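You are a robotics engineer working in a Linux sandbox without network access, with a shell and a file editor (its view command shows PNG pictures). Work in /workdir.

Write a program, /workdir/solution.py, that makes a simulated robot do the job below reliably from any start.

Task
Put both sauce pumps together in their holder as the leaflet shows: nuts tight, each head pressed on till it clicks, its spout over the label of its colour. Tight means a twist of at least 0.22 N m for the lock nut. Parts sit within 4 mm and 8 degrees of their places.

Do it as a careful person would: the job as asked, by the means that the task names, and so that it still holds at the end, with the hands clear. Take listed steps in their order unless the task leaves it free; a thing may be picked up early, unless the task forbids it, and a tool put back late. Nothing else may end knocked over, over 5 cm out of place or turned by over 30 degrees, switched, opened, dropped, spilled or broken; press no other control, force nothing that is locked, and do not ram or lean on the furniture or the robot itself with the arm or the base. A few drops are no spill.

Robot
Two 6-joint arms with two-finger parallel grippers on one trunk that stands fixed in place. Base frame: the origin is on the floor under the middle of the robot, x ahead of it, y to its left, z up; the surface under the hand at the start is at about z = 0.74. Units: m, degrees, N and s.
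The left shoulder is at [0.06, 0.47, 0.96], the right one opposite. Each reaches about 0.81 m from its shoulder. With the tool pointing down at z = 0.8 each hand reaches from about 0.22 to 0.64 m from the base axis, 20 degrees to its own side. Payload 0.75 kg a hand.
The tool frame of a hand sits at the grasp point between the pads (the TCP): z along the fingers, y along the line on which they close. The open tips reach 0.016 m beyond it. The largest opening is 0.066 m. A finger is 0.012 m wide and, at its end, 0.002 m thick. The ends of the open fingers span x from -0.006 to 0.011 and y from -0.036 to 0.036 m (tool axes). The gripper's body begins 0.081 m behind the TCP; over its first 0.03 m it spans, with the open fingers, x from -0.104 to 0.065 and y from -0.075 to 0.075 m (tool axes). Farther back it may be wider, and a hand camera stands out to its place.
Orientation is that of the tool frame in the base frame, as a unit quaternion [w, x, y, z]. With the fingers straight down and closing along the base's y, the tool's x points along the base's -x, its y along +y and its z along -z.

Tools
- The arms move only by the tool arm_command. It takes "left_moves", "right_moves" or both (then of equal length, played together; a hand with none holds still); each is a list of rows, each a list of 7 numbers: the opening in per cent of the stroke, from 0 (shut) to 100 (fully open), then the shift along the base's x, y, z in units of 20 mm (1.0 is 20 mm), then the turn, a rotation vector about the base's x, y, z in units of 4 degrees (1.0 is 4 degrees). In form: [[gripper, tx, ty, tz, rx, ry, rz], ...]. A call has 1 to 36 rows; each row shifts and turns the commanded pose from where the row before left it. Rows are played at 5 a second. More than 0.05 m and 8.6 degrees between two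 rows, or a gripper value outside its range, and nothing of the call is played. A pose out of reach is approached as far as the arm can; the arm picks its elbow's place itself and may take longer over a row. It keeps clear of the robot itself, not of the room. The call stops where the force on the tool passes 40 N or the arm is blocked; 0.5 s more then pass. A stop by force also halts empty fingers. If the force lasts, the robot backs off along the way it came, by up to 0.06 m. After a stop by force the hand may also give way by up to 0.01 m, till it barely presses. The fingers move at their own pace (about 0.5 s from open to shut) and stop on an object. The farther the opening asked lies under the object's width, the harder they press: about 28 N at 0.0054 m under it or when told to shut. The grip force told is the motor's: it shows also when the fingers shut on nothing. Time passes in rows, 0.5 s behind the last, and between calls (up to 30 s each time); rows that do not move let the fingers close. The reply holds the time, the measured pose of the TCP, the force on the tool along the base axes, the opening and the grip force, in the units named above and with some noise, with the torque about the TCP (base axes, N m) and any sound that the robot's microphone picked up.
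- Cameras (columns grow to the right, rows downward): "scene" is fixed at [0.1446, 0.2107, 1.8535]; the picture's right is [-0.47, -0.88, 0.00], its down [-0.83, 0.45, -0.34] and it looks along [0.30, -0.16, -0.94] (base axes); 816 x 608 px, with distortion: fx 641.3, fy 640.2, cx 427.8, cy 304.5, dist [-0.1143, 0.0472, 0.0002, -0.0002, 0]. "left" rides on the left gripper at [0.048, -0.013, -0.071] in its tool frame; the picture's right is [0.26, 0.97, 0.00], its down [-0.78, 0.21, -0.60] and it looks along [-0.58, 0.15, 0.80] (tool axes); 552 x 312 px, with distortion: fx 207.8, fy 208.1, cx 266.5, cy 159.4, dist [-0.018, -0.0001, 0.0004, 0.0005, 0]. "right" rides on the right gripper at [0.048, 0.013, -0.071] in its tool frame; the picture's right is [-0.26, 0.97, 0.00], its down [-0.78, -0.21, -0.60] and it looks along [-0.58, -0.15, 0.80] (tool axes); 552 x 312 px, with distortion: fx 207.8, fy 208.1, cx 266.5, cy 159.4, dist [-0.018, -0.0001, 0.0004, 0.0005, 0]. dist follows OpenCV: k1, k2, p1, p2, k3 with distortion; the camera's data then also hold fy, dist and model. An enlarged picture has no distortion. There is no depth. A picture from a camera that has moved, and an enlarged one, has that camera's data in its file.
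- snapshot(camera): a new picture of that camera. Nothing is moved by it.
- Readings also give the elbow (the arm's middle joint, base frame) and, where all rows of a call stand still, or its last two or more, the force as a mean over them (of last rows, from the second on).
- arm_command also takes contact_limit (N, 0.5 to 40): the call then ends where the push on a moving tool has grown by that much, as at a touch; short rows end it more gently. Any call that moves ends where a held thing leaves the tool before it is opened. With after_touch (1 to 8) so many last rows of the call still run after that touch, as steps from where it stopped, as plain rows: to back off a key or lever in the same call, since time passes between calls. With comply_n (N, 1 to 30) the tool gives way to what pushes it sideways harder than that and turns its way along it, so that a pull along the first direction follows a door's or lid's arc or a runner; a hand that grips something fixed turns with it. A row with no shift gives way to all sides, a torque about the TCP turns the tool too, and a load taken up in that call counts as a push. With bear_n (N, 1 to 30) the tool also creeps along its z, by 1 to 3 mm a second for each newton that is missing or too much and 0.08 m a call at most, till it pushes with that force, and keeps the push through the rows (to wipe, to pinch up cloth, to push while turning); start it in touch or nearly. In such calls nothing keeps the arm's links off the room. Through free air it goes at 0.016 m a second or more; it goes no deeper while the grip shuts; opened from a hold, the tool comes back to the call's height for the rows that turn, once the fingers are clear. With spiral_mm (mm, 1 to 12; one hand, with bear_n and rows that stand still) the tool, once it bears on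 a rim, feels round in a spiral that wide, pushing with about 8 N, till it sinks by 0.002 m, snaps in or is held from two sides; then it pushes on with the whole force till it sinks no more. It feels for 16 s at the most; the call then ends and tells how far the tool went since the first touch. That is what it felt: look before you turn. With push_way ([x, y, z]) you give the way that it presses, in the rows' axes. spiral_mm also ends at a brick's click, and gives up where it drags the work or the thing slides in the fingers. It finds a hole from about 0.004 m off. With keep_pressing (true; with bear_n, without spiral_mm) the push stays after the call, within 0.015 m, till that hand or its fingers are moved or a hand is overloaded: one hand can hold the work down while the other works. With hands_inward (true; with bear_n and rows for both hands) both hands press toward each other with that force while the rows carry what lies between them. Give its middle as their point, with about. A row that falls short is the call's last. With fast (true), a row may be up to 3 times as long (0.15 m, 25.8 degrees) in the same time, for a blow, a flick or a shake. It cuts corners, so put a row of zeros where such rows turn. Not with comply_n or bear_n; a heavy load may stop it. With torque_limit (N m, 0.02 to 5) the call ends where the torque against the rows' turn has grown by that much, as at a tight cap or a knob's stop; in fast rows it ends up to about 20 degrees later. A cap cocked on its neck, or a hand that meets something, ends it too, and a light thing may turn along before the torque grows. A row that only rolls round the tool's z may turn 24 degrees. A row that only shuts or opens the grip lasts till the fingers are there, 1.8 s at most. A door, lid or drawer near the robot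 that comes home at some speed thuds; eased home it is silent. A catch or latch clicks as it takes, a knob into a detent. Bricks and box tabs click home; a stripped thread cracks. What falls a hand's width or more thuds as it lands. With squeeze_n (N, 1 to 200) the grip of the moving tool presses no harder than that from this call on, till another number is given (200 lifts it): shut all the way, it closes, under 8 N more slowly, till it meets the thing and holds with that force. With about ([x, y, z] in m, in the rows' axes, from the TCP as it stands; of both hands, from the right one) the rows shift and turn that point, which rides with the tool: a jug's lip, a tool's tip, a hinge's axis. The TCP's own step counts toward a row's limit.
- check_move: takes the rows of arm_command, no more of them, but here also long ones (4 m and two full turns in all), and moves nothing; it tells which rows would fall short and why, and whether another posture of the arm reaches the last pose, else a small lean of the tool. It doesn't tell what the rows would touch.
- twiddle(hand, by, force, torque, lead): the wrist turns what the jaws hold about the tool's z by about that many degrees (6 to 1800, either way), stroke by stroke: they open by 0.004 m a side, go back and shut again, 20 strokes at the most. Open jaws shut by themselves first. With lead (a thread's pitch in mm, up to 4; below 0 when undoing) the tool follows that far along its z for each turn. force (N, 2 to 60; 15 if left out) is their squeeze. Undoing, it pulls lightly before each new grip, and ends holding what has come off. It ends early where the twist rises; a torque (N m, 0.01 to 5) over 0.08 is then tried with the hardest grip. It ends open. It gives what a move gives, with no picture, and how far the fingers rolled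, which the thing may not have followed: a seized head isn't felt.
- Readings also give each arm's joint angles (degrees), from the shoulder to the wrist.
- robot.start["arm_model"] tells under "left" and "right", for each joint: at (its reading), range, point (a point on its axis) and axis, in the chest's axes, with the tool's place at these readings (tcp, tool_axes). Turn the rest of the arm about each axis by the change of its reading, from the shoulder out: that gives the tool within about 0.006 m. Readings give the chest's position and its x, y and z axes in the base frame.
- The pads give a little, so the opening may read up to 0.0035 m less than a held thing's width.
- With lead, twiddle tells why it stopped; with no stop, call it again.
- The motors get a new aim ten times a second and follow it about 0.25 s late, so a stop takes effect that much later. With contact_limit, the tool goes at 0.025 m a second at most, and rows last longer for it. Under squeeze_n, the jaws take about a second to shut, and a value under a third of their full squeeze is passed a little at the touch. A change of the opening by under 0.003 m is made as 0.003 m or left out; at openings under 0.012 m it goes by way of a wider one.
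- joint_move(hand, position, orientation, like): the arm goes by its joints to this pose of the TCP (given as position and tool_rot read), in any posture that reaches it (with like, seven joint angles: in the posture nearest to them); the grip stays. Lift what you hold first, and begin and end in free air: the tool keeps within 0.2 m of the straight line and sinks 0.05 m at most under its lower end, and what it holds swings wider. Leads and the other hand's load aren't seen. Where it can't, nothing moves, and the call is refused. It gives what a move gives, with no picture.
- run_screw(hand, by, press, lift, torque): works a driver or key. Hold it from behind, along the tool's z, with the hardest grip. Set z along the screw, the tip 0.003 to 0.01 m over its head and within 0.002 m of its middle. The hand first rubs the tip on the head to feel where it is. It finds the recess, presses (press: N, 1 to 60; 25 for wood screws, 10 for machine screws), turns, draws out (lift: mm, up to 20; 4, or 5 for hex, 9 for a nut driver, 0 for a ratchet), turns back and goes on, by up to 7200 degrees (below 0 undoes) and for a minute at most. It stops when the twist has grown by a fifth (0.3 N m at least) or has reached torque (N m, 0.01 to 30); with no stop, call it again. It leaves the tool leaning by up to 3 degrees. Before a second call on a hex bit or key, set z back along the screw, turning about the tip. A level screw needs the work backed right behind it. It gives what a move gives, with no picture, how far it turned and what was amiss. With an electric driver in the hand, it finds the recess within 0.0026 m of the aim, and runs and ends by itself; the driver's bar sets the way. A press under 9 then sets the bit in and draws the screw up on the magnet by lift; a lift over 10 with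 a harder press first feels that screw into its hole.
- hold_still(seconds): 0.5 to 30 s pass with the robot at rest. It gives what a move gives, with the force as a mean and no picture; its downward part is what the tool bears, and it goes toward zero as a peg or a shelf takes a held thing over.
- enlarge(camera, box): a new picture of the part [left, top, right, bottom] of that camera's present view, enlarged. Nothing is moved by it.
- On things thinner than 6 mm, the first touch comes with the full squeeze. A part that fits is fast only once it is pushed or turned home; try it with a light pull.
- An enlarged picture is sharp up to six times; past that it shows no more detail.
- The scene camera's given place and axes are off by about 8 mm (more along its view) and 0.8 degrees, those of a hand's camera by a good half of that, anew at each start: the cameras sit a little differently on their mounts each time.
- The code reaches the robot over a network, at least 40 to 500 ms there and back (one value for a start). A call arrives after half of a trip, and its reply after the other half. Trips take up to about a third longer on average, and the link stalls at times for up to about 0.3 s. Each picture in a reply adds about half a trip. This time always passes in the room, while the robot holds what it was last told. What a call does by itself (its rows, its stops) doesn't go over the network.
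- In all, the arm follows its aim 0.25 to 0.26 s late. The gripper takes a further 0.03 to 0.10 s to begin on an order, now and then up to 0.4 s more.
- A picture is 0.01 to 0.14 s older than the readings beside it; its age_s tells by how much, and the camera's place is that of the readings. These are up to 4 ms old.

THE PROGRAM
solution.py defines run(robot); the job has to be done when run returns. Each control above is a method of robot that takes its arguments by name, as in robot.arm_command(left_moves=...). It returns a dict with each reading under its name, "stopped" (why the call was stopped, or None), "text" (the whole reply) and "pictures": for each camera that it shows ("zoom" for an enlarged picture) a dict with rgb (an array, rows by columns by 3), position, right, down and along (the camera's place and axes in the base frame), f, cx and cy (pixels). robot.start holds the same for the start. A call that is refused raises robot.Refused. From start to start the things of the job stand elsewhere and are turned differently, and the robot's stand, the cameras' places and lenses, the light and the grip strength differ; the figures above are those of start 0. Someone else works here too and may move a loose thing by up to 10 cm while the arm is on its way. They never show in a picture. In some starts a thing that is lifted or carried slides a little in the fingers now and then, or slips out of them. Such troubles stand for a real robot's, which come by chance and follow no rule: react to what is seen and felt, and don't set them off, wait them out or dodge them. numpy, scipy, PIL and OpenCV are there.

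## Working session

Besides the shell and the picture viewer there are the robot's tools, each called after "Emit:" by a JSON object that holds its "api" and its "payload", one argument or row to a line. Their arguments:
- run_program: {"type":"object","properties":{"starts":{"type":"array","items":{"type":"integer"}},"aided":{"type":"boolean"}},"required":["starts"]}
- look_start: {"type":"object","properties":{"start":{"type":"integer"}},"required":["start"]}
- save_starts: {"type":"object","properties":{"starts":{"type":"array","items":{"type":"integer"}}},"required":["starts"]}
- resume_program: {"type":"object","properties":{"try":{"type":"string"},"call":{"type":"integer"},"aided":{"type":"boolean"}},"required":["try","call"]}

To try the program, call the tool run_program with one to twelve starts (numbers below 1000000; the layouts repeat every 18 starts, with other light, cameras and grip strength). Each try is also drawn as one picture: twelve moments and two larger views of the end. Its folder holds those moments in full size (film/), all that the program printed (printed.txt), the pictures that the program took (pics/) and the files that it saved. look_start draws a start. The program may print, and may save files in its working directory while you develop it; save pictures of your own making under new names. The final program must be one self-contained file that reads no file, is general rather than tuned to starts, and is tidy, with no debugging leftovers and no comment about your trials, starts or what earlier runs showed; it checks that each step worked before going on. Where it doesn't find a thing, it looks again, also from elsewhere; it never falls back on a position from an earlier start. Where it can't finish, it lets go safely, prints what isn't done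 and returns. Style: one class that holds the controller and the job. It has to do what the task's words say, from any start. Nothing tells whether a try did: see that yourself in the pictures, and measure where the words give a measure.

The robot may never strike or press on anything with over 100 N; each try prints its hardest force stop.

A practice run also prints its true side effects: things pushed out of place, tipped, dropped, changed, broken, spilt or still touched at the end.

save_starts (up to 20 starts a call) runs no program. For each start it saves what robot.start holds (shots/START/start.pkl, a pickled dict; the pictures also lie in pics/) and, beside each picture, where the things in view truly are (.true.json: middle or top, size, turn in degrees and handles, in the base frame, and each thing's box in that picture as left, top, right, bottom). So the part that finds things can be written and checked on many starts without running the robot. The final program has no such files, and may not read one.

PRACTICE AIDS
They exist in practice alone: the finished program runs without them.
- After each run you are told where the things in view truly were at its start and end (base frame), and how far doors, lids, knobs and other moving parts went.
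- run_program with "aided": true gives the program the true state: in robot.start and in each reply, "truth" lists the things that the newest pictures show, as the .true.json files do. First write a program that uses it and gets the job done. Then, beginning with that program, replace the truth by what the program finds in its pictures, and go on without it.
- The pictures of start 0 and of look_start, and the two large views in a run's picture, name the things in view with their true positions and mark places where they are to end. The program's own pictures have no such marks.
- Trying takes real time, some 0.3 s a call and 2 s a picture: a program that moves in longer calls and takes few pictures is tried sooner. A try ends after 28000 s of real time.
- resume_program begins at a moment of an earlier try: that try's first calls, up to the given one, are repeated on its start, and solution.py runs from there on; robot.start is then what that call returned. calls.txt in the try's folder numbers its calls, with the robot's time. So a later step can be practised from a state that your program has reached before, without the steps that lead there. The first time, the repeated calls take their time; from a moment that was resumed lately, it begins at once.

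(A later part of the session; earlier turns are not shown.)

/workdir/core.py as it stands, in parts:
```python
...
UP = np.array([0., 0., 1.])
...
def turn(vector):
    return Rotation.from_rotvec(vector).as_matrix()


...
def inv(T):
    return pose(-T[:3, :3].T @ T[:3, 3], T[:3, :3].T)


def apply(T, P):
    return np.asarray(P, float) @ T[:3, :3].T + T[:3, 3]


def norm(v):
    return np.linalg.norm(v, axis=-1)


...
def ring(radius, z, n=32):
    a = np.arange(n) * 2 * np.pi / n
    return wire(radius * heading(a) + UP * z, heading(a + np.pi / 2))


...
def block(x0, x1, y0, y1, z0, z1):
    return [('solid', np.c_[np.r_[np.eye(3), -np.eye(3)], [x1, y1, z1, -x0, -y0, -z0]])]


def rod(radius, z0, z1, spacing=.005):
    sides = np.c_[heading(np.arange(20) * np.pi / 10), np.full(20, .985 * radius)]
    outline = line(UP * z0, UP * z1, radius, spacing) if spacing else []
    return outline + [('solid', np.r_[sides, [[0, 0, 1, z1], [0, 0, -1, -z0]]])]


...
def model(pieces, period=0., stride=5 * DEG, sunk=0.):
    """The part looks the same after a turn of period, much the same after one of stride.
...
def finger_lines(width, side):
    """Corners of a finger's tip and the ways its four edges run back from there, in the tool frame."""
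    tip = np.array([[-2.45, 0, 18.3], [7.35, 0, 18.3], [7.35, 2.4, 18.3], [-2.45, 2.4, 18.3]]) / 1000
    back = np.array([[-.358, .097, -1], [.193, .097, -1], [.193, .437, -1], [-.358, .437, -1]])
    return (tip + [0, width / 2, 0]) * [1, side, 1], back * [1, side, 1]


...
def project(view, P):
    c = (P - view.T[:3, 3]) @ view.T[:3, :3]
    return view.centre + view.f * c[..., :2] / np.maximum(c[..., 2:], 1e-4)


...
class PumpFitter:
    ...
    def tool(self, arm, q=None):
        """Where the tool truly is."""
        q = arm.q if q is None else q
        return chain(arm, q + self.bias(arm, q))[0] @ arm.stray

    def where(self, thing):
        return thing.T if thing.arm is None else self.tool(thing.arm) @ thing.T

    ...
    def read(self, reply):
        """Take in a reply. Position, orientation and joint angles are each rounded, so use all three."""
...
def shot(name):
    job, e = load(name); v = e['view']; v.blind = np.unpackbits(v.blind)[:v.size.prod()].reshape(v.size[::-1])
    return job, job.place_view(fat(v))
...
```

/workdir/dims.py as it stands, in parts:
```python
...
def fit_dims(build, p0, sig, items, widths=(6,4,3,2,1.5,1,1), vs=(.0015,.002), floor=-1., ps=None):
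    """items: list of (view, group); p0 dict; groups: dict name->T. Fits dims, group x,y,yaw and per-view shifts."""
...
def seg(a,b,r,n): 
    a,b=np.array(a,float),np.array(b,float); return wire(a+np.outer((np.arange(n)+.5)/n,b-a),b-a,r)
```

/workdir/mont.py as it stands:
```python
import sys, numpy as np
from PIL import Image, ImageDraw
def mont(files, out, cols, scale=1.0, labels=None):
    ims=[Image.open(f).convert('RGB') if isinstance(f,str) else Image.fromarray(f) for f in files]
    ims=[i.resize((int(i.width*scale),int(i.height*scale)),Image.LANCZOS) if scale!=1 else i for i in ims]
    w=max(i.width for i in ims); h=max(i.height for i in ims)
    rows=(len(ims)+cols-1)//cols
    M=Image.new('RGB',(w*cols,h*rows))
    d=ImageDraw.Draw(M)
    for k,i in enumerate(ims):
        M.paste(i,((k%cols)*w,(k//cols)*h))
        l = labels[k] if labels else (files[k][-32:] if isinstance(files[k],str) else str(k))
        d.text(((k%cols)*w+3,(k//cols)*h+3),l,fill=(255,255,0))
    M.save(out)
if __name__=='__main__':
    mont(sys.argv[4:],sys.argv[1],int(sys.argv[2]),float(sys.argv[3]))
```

```bash
cd /workdir; tail -n +9 runs/018*/log.txt | cut -c1-170
```

```text
jar 0.8233375891008229 [[0.89 0.98 0.94 0.94 0.   0.93 0.93]] [572.01 398.72 744.9 ]
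jar 0.8072541167512791 [[0.81 0.92 0.91 0.91 0.91 0.88 0.95]] [540.46 250.47 744.87]
cover 0.7676766470454469 [[0.91 1.   0.   0.   0.   0.   0.93]] [393.31 393.77 745.04]
cover 0.7560147333481962 [[0.91 0.   0.   0.   0.   0.93 0.92]] [371.16 257.2  745.07]
barrel 0.6247087388872162 [[0.91 0.8  0.9  0.82 0.91 0.85 0.84]] [ 535.13 -262.83  744.97]
barrel 0.6121047304696924 [[0.   0.82 0.85 0.9  0.93 0.83 0.91]] [ 536.01 -197.55  745.  ]
nut 0.7314722455714016 [[0.96 0.93 0.   0.93 0.   0.97 0.96]] [ 449.74 -397.83  744.78]
nut 0.6771529152800261 [[0.91 0.86 0.   0.96 0.   0.97 0.98]] [ 451.02 -319.25  744.75]
ball 0.7550411320102909 [[0.96 0.   0.   0.   0.   1.   1.  ]] [ 391.65 -261.11  744.89]
ball 0.7459623120377672 [[0.98 0.   0.   0.   0.   1.   1.  ]] [ 392.28 -194.74  744.92]
collar 0.7201813109167774 [[0.98 0.   0.   0.   0.   0.98 0.  ]] [ 316.98 -194.29  744.95]
collar 0.6967410078936748 [[0.98 0.   0.   0.   0.   0.98 0.99]] [ 315.96 -260.48  744.97]
red head 0.5711844049954857 [[0.81 0.   0.   0.   0.   0.79 0.81]] [ 373.87 -326.27  745.02]
yellow head 0.47611385169275783 [[0.79 0.   0.   0.   0.   0.   0.76]] [ 348.34 -481.99  739.99]
plunger 0.741921499959049 [[0.97 0.94 0.96 0.95 0.   0.93 0.96]] [ 571.99 -422.1   745.13]
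plunger 0.7083068000184518 [[0.86 0.85 0.94 0.96 0.   0.94 0.99]] [ 535.56 -331.78  745.15]
spring 0.3647222670418609 [[0.51 0.5  0.42 0.5  0.   0.53 0.56]] [ 531. -395.  745.]
spring 0.36444072557935075 [[0.   0.2  0.79 0.63 0.69 0.53 0.56]] [ 465.92 -195.4   745.09]
== mark survey call 36 t 65 23:00:53
  hold cost 0.7 tilt 20
   look 38 left jar 0.74 [ 1.01 -1.28  0.02  0.04 -0.03 -0.11] (105, np.float64(1.2))
   look 40 left jar 0.70 [ 0.07 -0.13 -0.04 -0.02 -0.06  0.01] (105, np.float64(1.7))
  at grasp [-0.14  0.2  -0.74  0.02  0.02  0.12]
  shut 0.0021 27.5 [0.46 0.63 0.25 0.   0.02 0.09]
  lifted 0.0021
   look 46 left jar 0.74 [ 0.2  -0.76  0.32 -0.35  1.31  0.29] (80, np.float64(0.9))
   look 49 left holder 0.99 [-0.14 -0.38  0.07  0.01 -0.01 -0.01] (49, np.float64(1.1))
   look 49 left jar 0.69 [-0.    0.04  0.53 -0.82  0.09 -0.22] (82, np.float64(1.8))
   look 50 right holder 0.95 [-0.18 -0.04  0.22  0.   -0.03 -0.08] (127, np.float64(2.4))
   look 50 right jar 0.73 [ 0.06  1.81  0.13  0.47 -0.01 -0.06] (95, np.float64(4.3))
  off [ 2.04  6.88  7.08 -0.22  1.15 -0.66]
   look 52 left holder 0.99 [-0.06  0.12 -0.01 -0.   -0.01 -0.08] (47, np.float64(0.4))
   look 52 left jar 0.73 [ 0.06 -0.55  0.17 -0.29  0.12 -0.08] (82, np.float64(1.1))
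   look 53 right holder 0.94 [-0.11 -0.3   0.15  0.01 -0.02 -0.01] (124, np.float64(1.8))
   look 53 right jar 0.76 [-0.05  1.34 -0.09  0.43  0.15  0.04] (96, np.float64(4.1))
  off [ 0.11  0.26  7.28  0.13  0.24 -0.05]
   look 58 left holder 0.99 [-0.04  0.14 -0.   -0.   -0.01  0.  ] (48, np.float64(0.3))
   look 58 left jar 0.73 [ 0.11 -0.63  0.06 -0.31 -0.01 -0.07] (82, np.float64(1.2))
   look 59 right holder 0.97 [-0.15 -0.32  0.16  0.02 -0.02 -0.03] (119, np.float64(2.1))
   look 59 right jar 0.79 [-0.21  1.25 -0.08  0.43  0.27  0.09] (97, np.float64(4.2))
  off [0.85 0.2  0.17 0.29 0.52 0.01]
  lined [-0.16  0.42 -0.6  -0.1  -0.01  0.08]
  entered [ 0.22 -0.18 -6.98 -0.09  0.13 -0.1 ] [-1.1, 0.9, -1.7]
   look 62 right jar 0.79 [ 0.29 -1.1  -0.07  0.39 -0.41 -0.08] (64, np.float64(1.5))
  down [-0.71 -1.59  2.73 -0.54 -0.51 -0.3 ] [-0.7, -0.5, -1.5]
   look 64 right jar 0.86 [-0.41  2.69 -0.09 -0.16  0.18  0.27] (59, np.float64(4.0))
   look 68 right jar 0.87 [ 0.09 -0.03  1.01 -0.04  0.18 -0.22] (92, np.float64(0.4))
   look 69 left jar 0.72 [ 0.32  0.16 -0.27 -0.03 -0.04 -0.25] (96, np.float64(1.7))
  seated [  0.58   0.06 -82.23   0.01   0.12 -90.48]
   truth sauce pump holder [0.422, 0.013, 0.787] 85.0 0 [0.74, 0.835]
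   truth square sauce jar [0.401, 0.076, 0.807] 84.0 0 [0.752, 0.862]
   truth jar cover [0.388, 0.397, 0.76] -92.0 0 [0.745, 0.776]
   truth square sauce jar [0.533, 0.255, 0.8] -92.0 0 [0.745, 0.855]
   truth jar cover [0.368, 0.261, 0.76] 179.0 0 [0.745, 0.776]
== mark jar0 call 69 t 166 23:02:37
  hold cost 0.5 tilt 20
   look 72 left jar 0.86 [-0.58  1.01  0.07  0.04  0.01 -0.4 ] (108, np.float64(1.3))
   look 74 left jar 0.76 [ 0.29 -0.    0.01  0.01 -0.02  0.07] (102, np.float64(1.4))
  at grasp [-0.28 -0.16  0.93  0.02 -0.14  0.13]
  shut 0.0021 28.3 [-0.   -0.13  1.34  0.04 -0.16  0.04]
  lifted 0.0021
   look 80 left jar 0.76 [ 0.65 -0.92 -0.05 -0.63  0.72  0.27] (81, np.float64(0.9))
   look 83 left holder 0.99 [-0.49  0.37  0.1  -0.   -0.12  0.  ] (41, np.float64(1.6))
   look 83 left jar 0.75 [-0.4   0.    0.18 -0.04 -0.03  0.02] (78, np.float64(0.6))
   look 84 right holder 0.90 [ 0.13  0.25  0.23  0.03 -0.01 -0.11] (118, np.float64(2.3))
   look 84 right jar 0.91 [ 0.    1.28  0.9  -0.14  0.1  -0.03] (80, np.float64(3.3))
  off [4.31 3.28 7.27 0.24 2.59 0.06]
   look 87 left holder 0.99 [ 0.19  0.13  0.06 -0.02  0.    0.07] (35, np.float64(0.7))
   look 87 left jar 0.74 [ 0.09 -0.45 -0.2  -0.06 -0.01  0.03] (77, np.float64(0.9))
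   look 88 right holder 0.90 [-0.08 -0.21  0.01  0.07 -0.03 -0.07] (117, np.float64(1.5))
   look 88 right jar 0.84 [-0.13  0.77  0.04  0.01  0.25  0.02] (100, np.float64(2.5))
  off [ 0.85  0.99  6.96 -0.09  0.34 -0.03]
   look 91 left holder 0.97 [ 0.01 -0.07  0.08 -0.03  0.02  0.13] (37, np.float64(0.8))
   look 91 left jar 0.72 [ 0.28 -0.39 -0.16 -0.04 -0.11 -0.04] (77, np.float64(0.9))
   look 92 right holder 0.92 [-0.11 -0.05  0.07  0.05 -0.04 -0.05] (114, np.float64(1.4))
   look 92 right jar 0.83 [-0.09  0.66  0.05 -0.01  0.16  0.07] (98, np.float64(2.4))
  off [ 0.69  0.9   0.46 -0.15  0.12  0.08]
  lined [ 0.62  0.49 -0.55  0.15  0.04 -0.09]
  entered [-0.99  0.42 -5.67 -0.02  0.11  0.1 ] [-2.3, 2.1, -2.0]
   look 97 right jar 0.93 [-0.39 -1.01 -0.67 -0.03  0.3   0.1 ] (82, np.float64(1.7))
  down [-1.39 -1.3   6.65 -0.8  -0.42  0.1 ] [-1.0, -0.6, -1.8]
   look 99 right jar 0.90 [-0.47  1.46 -0.24 -0.07 -0.02 -0.03] (60, np.float64(2.4))
   look 103 right jar 0.90 [ 0.46 -0.25  1.04  0.21 -0.05  0.13] (95, np.float64(0.6))
   look 104 left jar 0.85 [-0.06 -0.04 -0.22 -0.26  0.1  -0.31] (98, np.float64(2.7))
  seated [  0.55  -0.57 -82.15  -0.38   0.07 179.85]
   truth sauce pump holder [0.422, 0.013, 0.787] 85.0 0 [0.74, 0.835]
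   truth square sauce jar [0.401, 0.076, 0.807] 84.0 0 [0.752, 0.862]
   truth jar cover [0.388, 0.397, 0.76] -92.0 0 [0.745, 0.776]
   truth square sauce jar [0.389, -0.044, 0.807] 175.0 0 [0.752, 0.862]
   truth jar cover [0.368, 0.261, 0.76] 179.0 0 [0.745, 0.776]
== mark jar1 call 104 t 251 23:04:15
  hold cost 0.2 tilt 25
   look 106 left cover 0.86 [ 0.93 -0.95 -0.13 -0.05 -0.07  0.07] (117, np.float64(1.6))
   look 108 left cover 0.75 [ 0.29 -0.07 -0.06 -0.05  0.03 -0.13] (116, np.float64(2.0))
  at grasp [ 0.11 -0.38 -0.03  0.02  0.25 -0.13]
  shut 0.0414 27.8 [ 1.21 -0.54  0.55  0.07 -0.02 -0.39]
  lifted 0.0414
   look 115 left cover 0.86 [-0.32 -0.28  0.28 -0.87 -0.29 -0.55] (90, np.float64(0.7))
   look 118 left jar 0.58 [0. 0. 0. 0. 0. 0.] (19, np.float64(1.0))
   look 118 left cover 0.84 [-0.35 -0.12  0.31 -0.48  0.36 -0.09] (88, np.float64(1.3))
   look 119 right jar 0.60 [0. 0. 0. 0. 0. 0.] (74, np.float64(2.1))
   look 119 right cover 0.76 [-1.02 -0.42  0.03  0.4  -0.05 -0.06] (72, np.float64(2.4))
  off [ 0.67  0.91  1.01  1.11  0.49 -0.72]
   look 125 left jar 0.56 [0. 0. 0. 0. 0. 0.] (18, np.float64(0.5))
   look 125 left cover 0.87 [ 0.18  0.12 -0.15  0.1  -0.23 -0.02] (88, np.float64(0.6))
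   look 126 right jar 0.55 [0. 0. 0. 0. 0. 0.] (72, np.float64(1.5))
   look 126 right cover 0.76 [ 0.28 -0.28 -0.09  0.27 -0.11  0.23] (76, np.float64(1.7))
  off [ 1.19 -0.15  5.58  0.18 -0.35  0.5 ]
   look 131 left jar 0.00 [0. 0. 0. 0. 0. 0.] None
   look 131 left cover 0.85 [ 0.02  0.26  0.01 -0.1   0.05 -0.17] (88, np.float64(0.6))
   look 132 right jar 0.60 [0. 0. 0. 0. 0. 0.] (65, np.float64(2.4))
   look 132 right cover 0.84 [ 0.07  0.02  0.04  0.25 -0.08  0.24] (76, np.float64(1.5))
  off [ 0.15  0.7  -1.4   0.3  -0.01 -0.01]
  lined [-0.05  0.02  0.87 -0.09 -0.07  0.13]
  entered [-0.09  0.31 -5.8  -0.15 -0.18 -0.08] [-1.0, 1.8, -1.6]
   look 135 right cover 0.80 [-0.27 -0.28 -0.18  0.04  0.26  0.14] (75, np.float64(0.8))
  down [ 0.14 -0.87  4.14 -0.51 -0.33 -0.02] [-2.4, 3.8, 0.2]
   look 137 right cover 0.80 [-0.16  0.01  0.    0.15  0.18  0.04] (76, np.float64(1.5))
   look 141 right cover 0.68 [ 0.3  -0.37  2.63 -0.16 -0.05  0.07] (126, np.float64(0.8))
   look 142 left cover 0.88 [ 0.13 -0.1   0.16  0.07 -0.25 -0.01] (114, np.float64(1.5))
  seated [ 0.51 -0.54 -7.19  0.01 -0.41  0.04]
   truth sauce pump holder [0.422, 0.013, 0.787] 85.0 0 [0.74, 0.835]
   truth jar cover [0.402, 0.074, 0.868] -96.0 0 [0.853, 0.884]
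   truth jar cover [0.368, 0.26, 0.76] 179.0 0 [0.745, 0.776]
== mark cover0 call 142 t 340 23:06:09
  hold cost 0.1 tilt 25
   look 145 left cover 0.88 [ 0.3  -0.98 -0.13 -0.04 -0.08  0.27] (120, np.float64(1.5))
   look 147 left cover 0.80 [ 0.17 -0.   -0.09 -0.08 -0.05 -0.36] (118, np.float64(2.1))
  at grasp [ 0.49 -0.23  0.96 -0.2  -0.22 -0.18]
  shut 0.0402 28.3 [ 0.94 -1.3   1.25 -0.35 -0.15  0.23]
  lifted 0.0402
   look 155 left cover 0.77 [ 1.39 -1.62  0.66 -1.24 -0.19 -0.24] (89, np.float64(1.7))
   look 158 left jar 0.87 [-0.17  0.02 -0.07 -0.   -0.01  0.04] (21, np.float64(0.6))
   look 158 left cover 0.00 [0. 0. 0. 0. 0. 0.] (92, np.float64(5.0))
   look 159 right jar 0.49 [0. 0. 0. 0. 0. 0.] (72, np.float64(1.6))
   look 159 right cover 0.78 [-0.28 -0.16 -2.81  0.61 -0.82  0.48] (77, np.float64(3.5))
  off [ 0.35  1.16 -3.65  1.58 -0.45  0.47]
   look 165 left jar 0.87 [-0.34  0.05 -0.12  0.   -0.02  0.05] (20, np.float64(0.7))
   look 165 left cover 0.85 [-0.92  0.7  -3.35 -0.58 -0.18  0.05] (94, np.float64(4.5))
   look 166 right jar 0.56 [0. 0. 0. 0. 0. 0.] (64, np.float64(3.8))
   look 166 right cover 0.77 [ 0.8   0.15  0.35  0.01 -0.11 -0.14] (77, np.float64(2.9))
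  off [-0.77  1.37 -0.24 -0.52 -0.07 -0.05]
   look 170 left jar 0.00 [0. 0. 0. 0. 0. 0.] None
   look 170 left cover 0.80 [ 0.03 -0.3  -0.39 -0.03 -0.03  0.22] (95, np.float64(0.9))
   look 171 right jar 0.56 [0. 0. 0. 0. 0. 0.] (65, np.float64(2.6))
   look 171 right cover 0.83 [-0.12  0.27  0.75  0.26  0.17  0.02] (76, np.float64(2.3))
  off [ 0.56 -0.34 -0.8   0.25  0.18  0.07]
  lined [ 0.23  0.18 -0.15  0.04  0.23 -0.  ]
  entered [ 5.52 -0.65  2.56 -0.9  -1.09  0.14] [-3.0, 3.5, 4.5]
   look 175 right cover 0.84 [-0.35  0.18  0.24  0.72 -0.72  0.19] (75, np.float64(1.3))
  down [ 4.37 -1.17 12.22 -0.86 -1.53 -0.74] [-1.9, 4.0, 2.4]
   look 177 right cover 0.74 [-0.28 -0.17  0.76 -0.04 -0.27  0.25] (75, np.float64(3.6))
   look 181 right cover 0.57 [0. 0. 0. 0. 0. 0.] (124, np.float64(3.6))
   look 182 left cover 0.68 [ 2.57  0.11  8.94 -0.69 -1.42 -2.84] (115, np.float64(4.0))
  seated [ 3.34  0.12 -0.96 -1.63 -0.53 87.12]
   truth sauce pump holder [0.422, 0.013, 0.787] 85.0 0 [0.74, 0.835]
   truth jar cover [0.402, 0.074, 0.868] -96.0 0 [0.853, 0.884]
   truth jar cover [0.394, -0.046, 0.874] 174.0 6 [0.853, 0.894]
== mark cover1 call 182 t 436 23:08:15
```

```bash
cd /workdir && cat > m.sh <<'E'
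#!/bin/bash
# m.sh run cols scale n n n...
r=$(ls -d /workdir/runs/$1* | head -1); c=$2; s=$3; shift 3
f=""; for n in "$@"; do f="$f $r/o/$(printf %03d $n).jpg"; done
python3 /workdir/mont.py /workdir/v/a.png $c $s $f
E
chmod +x m.sh; ./m.sh 018 2 0.95 58 59 155 158 159 171
```

```text
(no output)
```

View /workdir/v/a.png

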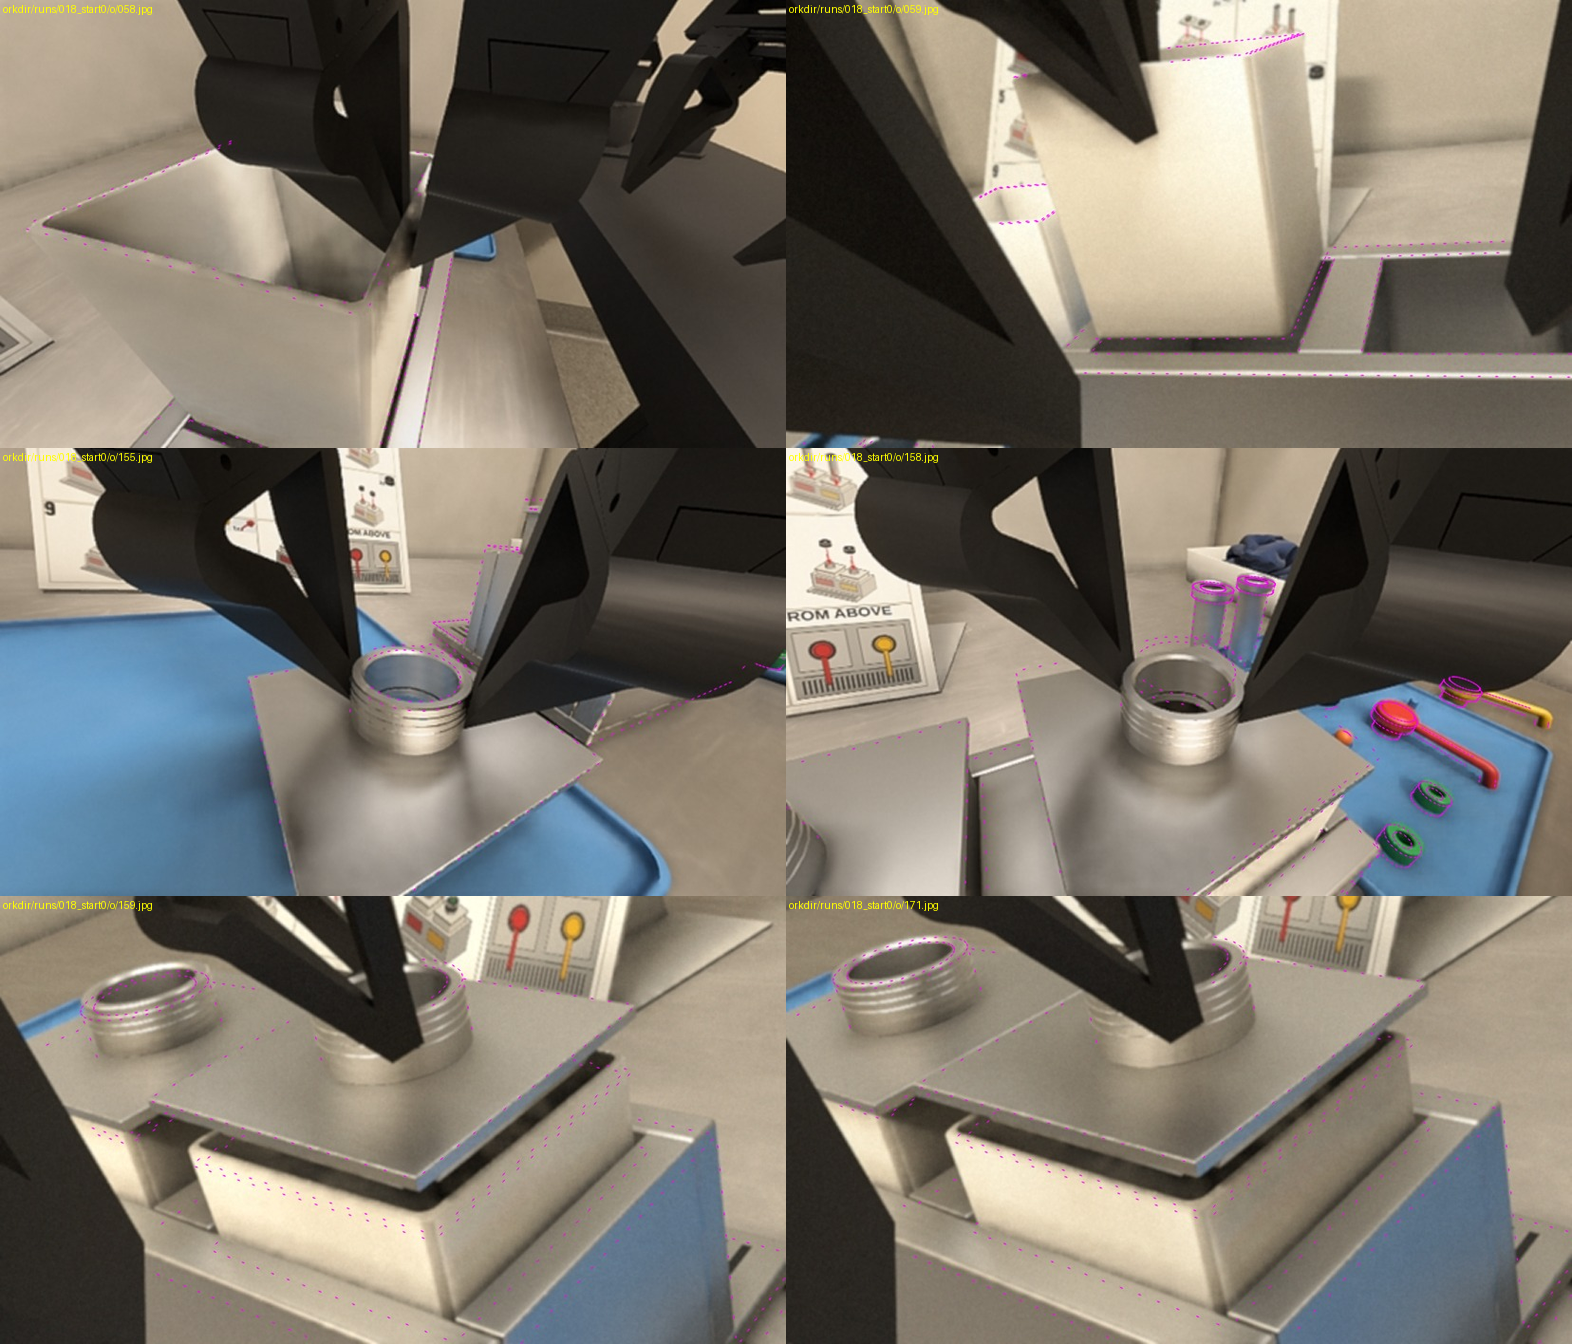

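```bash
cd /workdir && cat > t2.py <<'E'
from dims import *
def item(n,kind,idx=None,g=None):
    job,v=shot('runs/018_start0/o/%03d.pkl'%n)
    ts=[t for t in job.things if t.kind==kind]
    t=min(ts,key=lambda t:norm(project(v,apply(job.where(t),[0,0,.06 if kind=='jar' else .02]))-v.size/2)+1e4*(apply(inv(v.T),job.where(t)[:3,3])[2]<0)) if idx is None else ts[idx]
    return v,g or str(n),job.where(t)
def sq(a,z,cut,n=12):
    out=[]
    for k in range(4):
        R=turn(UP*k*np.pi/2); out+=seg(R@[-a+cut,a,z],R@[a-cut,a,z],0,n)
    return out
def jar(a,b,h,rc,c,z0,cb):
    p=sq(a,h,.006)+sq(b,h,.006)+sq(c,z0,.006)+block(-c,c,-c,c,z0,h)
    for x in (-1,1):
        for y in (-1,1): p+=seg((x*(cb-rc),y*(cb-rc),.004),(x*(a-rc),y*(a-rc),h-.002),rc,10)
    return model(p)
items=[item(38,'jar',1),item(40,'jar',1),item(50,'jar',1),item(59,'jar',1),item(58,'jar',1),item(84,'jar',0),item(92,'jar',0),item(72,'jar',0)]
ims=fit_dims(jar,dict(a=.0453,b=.0433,h=.11,rc=.003,c=.0445,z0=0,cb=.045),dict(h=1e-4,a=1e-4,z0=.001),items,widths=(3,2,1.5,1,1),ps=[.001,.001,.001,.01,.01,.01])
mont(ims,'v/a.png',4)
E
python3 t2.py
```

```text
{'a': '45.29±0.10', 'b': '44.75±0.29', 'h': '110.02±0.10', 'rc': '2.21±0.25', 'c': '44.42±0.49', 'z0': '0.34±0.65', 'cb': '44.83±0.39'} [0.74 0.77 0.49 0.47 0.53 0.51]
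38 [540.86 251.54 744.92] -2.694736880893263 0.7072698285897803
40 [540.67 253.25 745.68] -2.4780270446427997 0.5101381396817058
50 [541.43 253.18 745.52] -1.7791687281317647 0.6548027480159401
59 [540.95 253.15 745.09] -2.360336784112267 0.5356826429312266
58 [541.03 252.97 744.83] -2.1257272386668222 0.0642387699706469
84 [405.11  72.11 753.19] -5.856576582016656 0.1133443976058378
92 [405.24  71.6  753.17] -6.240043432425564 0.6545298593896771
72 [405.02  71.66 752.96] -6.073811538762316 0.17068361576867158
```

View /workdir/v/a.png

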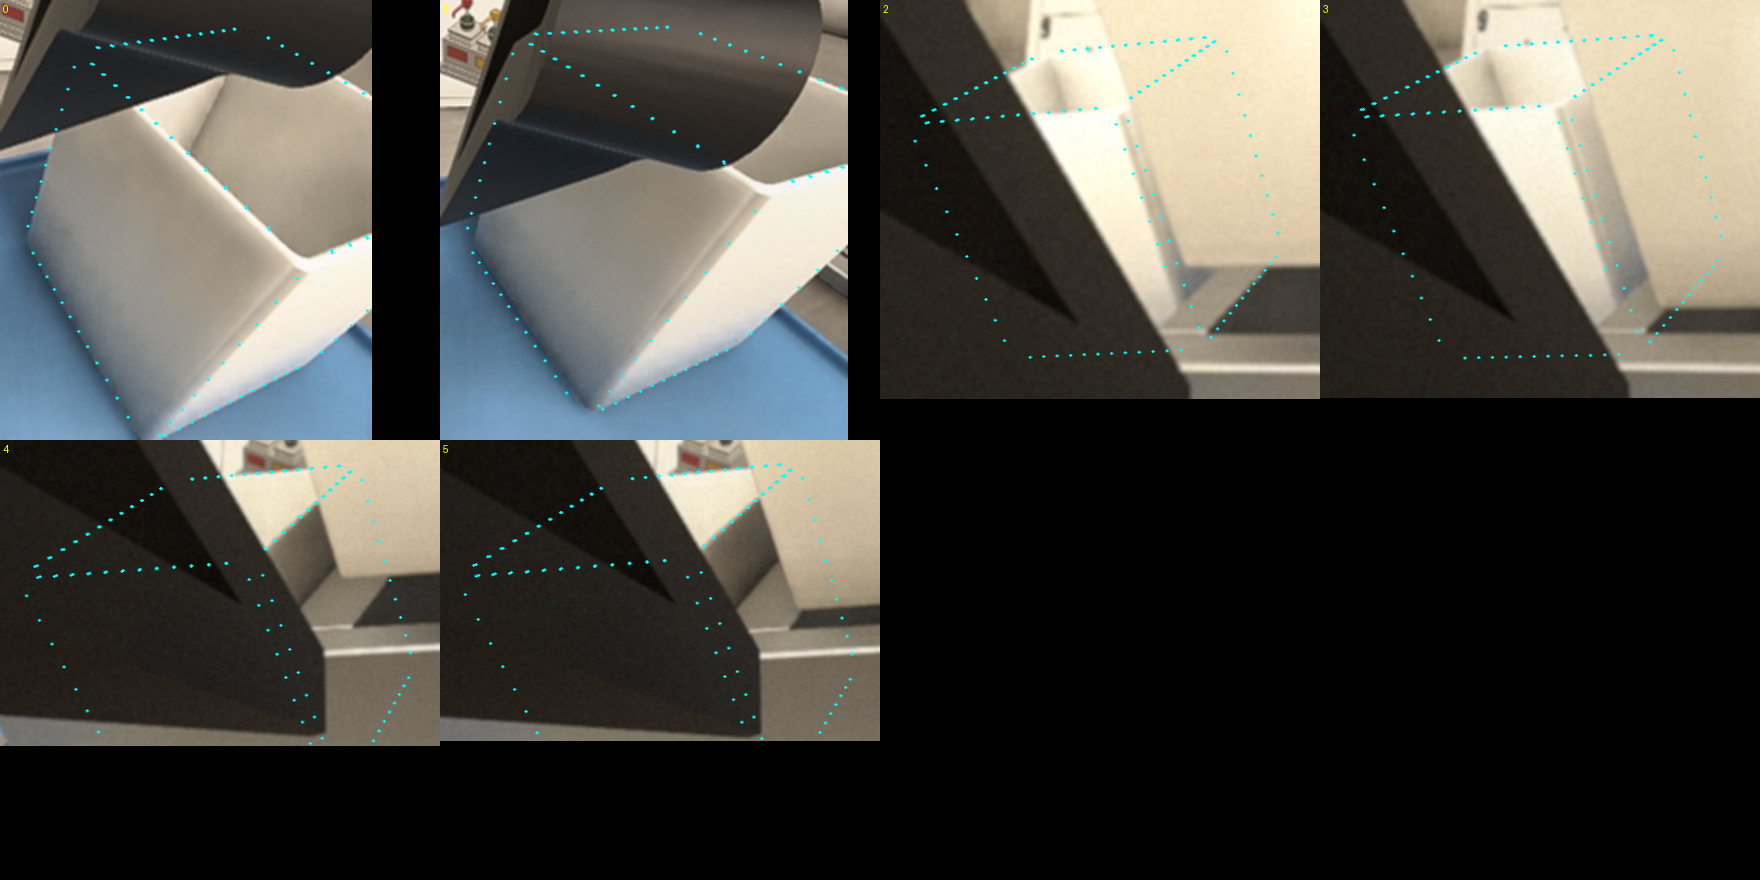

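```bash
cd /workdir && sed -i "s/^items=.*/items=[item(38,'jar',0),item(50,'jar',0),item(59,'jar',0),item(58,'jar',0),item(84,'jar',1),item(92,'jar',1),item(72,'jar',1),item(69,'jar',0)]/" t2.py && python3 t2.py
```

```text
{'a': '45.35±0.09', 'b': '42.78±0.11', 'h': '110.00±0.10', 'rc': '1.41±0.07', 'c': '43.53±0.23', 'z0': '-0.00±0.34', 'cb': '43.39±0.18'} [0.82 0.73 0.79 0.73 0.75 0.73 0.83 0.7 ]
38 [572.47 399.05 745.22] 52.2188837534149 0.24893309415579962
50 [404.64  77.77 853.6 ] -5.664155260217478 1.2196144593131881
59 [404.58  72.5  841.09] -5.098295698121259 0.9893664699521937
58 [404.64  71.86 841.24] -5.797795347299404 0.27789704292367085
84 [391.96 -43.59 852.71] -95.30806080881015 2.853748794429436
92 [393.2  -46.52 841.77] -95.00568225105629 0.35863412337091843
72 [539.91 253.8  745.24] -2.5510161327732357 0.2589890480805745
69 [405.46  71.56 753.02] -6.146639539921832 0.7318924216630365
```

View /workdir/v/a.png

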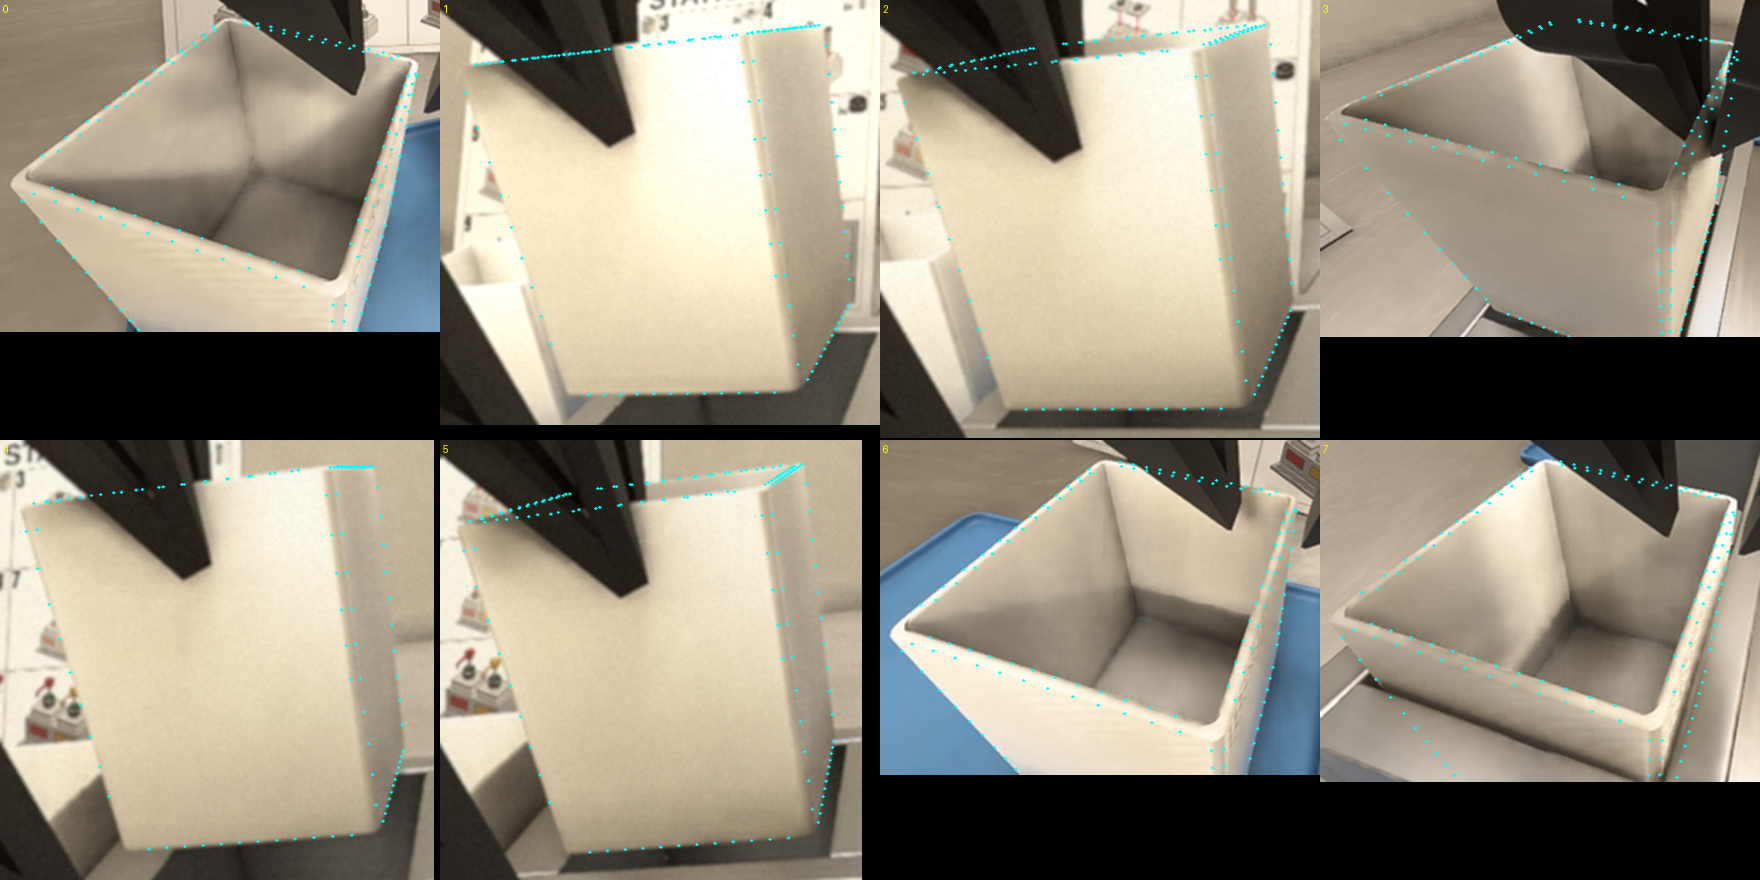

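```bash
cd /workdir && python3 - <<'E'
s=open('t2.py').read()
s=s[:s.index("def jar(")]+'''
def cover(a,z1,z0,R,Ri,h,zi):
    return model(sq(a,z1,.002)+sq(a,z0,.002)+block(-a,a,-a,a,z0,z1)+ring(R,h)+ring(Ri,zi)+rod(R,z1,h,0)+seg(UP*.0125,UP*.030,R,5))
items=[item(106,'cover',0),item(115,'cover',0),item(119,'cover',0),item(132,'cover',0),item(142,'cover',0),item(171,'cover',1),item(145,'cover',1),item(155,'cover',1)]
ims=fit_dims(cover,dict(a=.0485,z1=.012,z0=.009,R=.021,Ri=.0168,h=.0305,zi=.0307),dict(a=1e-4,z1=1e-5,zi=1e-4),items,widths=(3,2,1.5,1,1),ps=[.001,.001,.001,.01,.01,.01])
mont(ims,'v/a.png',4)
'''
open('t2.py','w').write(s)
E
python3 t2.py; cat > t3.py <<'E'
from dims import *
ims=[]
for n in (58,155,38,126):
    job,v=shot('runs/018_start0/o/%03d.pkl'%n); im=v.rgb.copy()
    for hand in (job.left,job.right):
      for side in (-1,1):
        tip,back=finger_lines(hand.width,side)
        P=np.array([[x,side*(hand.width/2+y),z] for x,y,z in ((.019,.026,-.024),(.024,.008,-.034),(.024,.038,-.034),(.028,.008,-.06),(.028,.04,-.06),(0,.04,-.034))])
        for C,col in ((np.r_[tip,tip+.075*back],(0,255,0)),(np.r_[P[1:],tip+.05*back,tip+.075*back],(255,0,0))):
            C=apply(job.tool(hand),C)
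            if apply(inv(v.T),C)[:,2].min()>.003: cv2.polylines(im,[cv2.convexHull(np.clip(project(v,C),-2e4,2e4).astype(np.int32))],True,col,1)
    ims.append(im[::-1,::-1].copy())
mont(ims,'v/b.png',2,1.2)
E
python3 t3.py
```

```text
{'a': '48.53±0.09', 'z1': '12.00±0.01', 'z0': '8.45±0.12', 'R': '20.97±0.07', 'Ri': '17.58±0.08', 'h': '29.97±0.12', 'zi': '30.62±0.08'} [0.83 0.8  0.76 0.81 0.85 0.8  0.85 0.71]
106 [394.21 394.52 744.74] -2.710540593227506 0.3320799599594007
115 [398.35 395.02 773.8 ] -2.946112707648204 0.7123294150172695
119 [405.38  73.85 876.  ] -6.467706583249579 1.6343506920688873
132 [405.21  73.23 867.65] -6.103816938285796 0.264231586938714
142 [405.8   71.99 855.71] -5.969446557637971 0.06473250616387376
171 [393.13 -47.24 868.4 ] -5.823078322832601 0.3524963889140242
145 [372.01 258.02 744.78] -1.3008416885641105 0.2573558407943754
155 [376.17 255.97 772.86] -1.7634506642455912 0.8843949296396127
```

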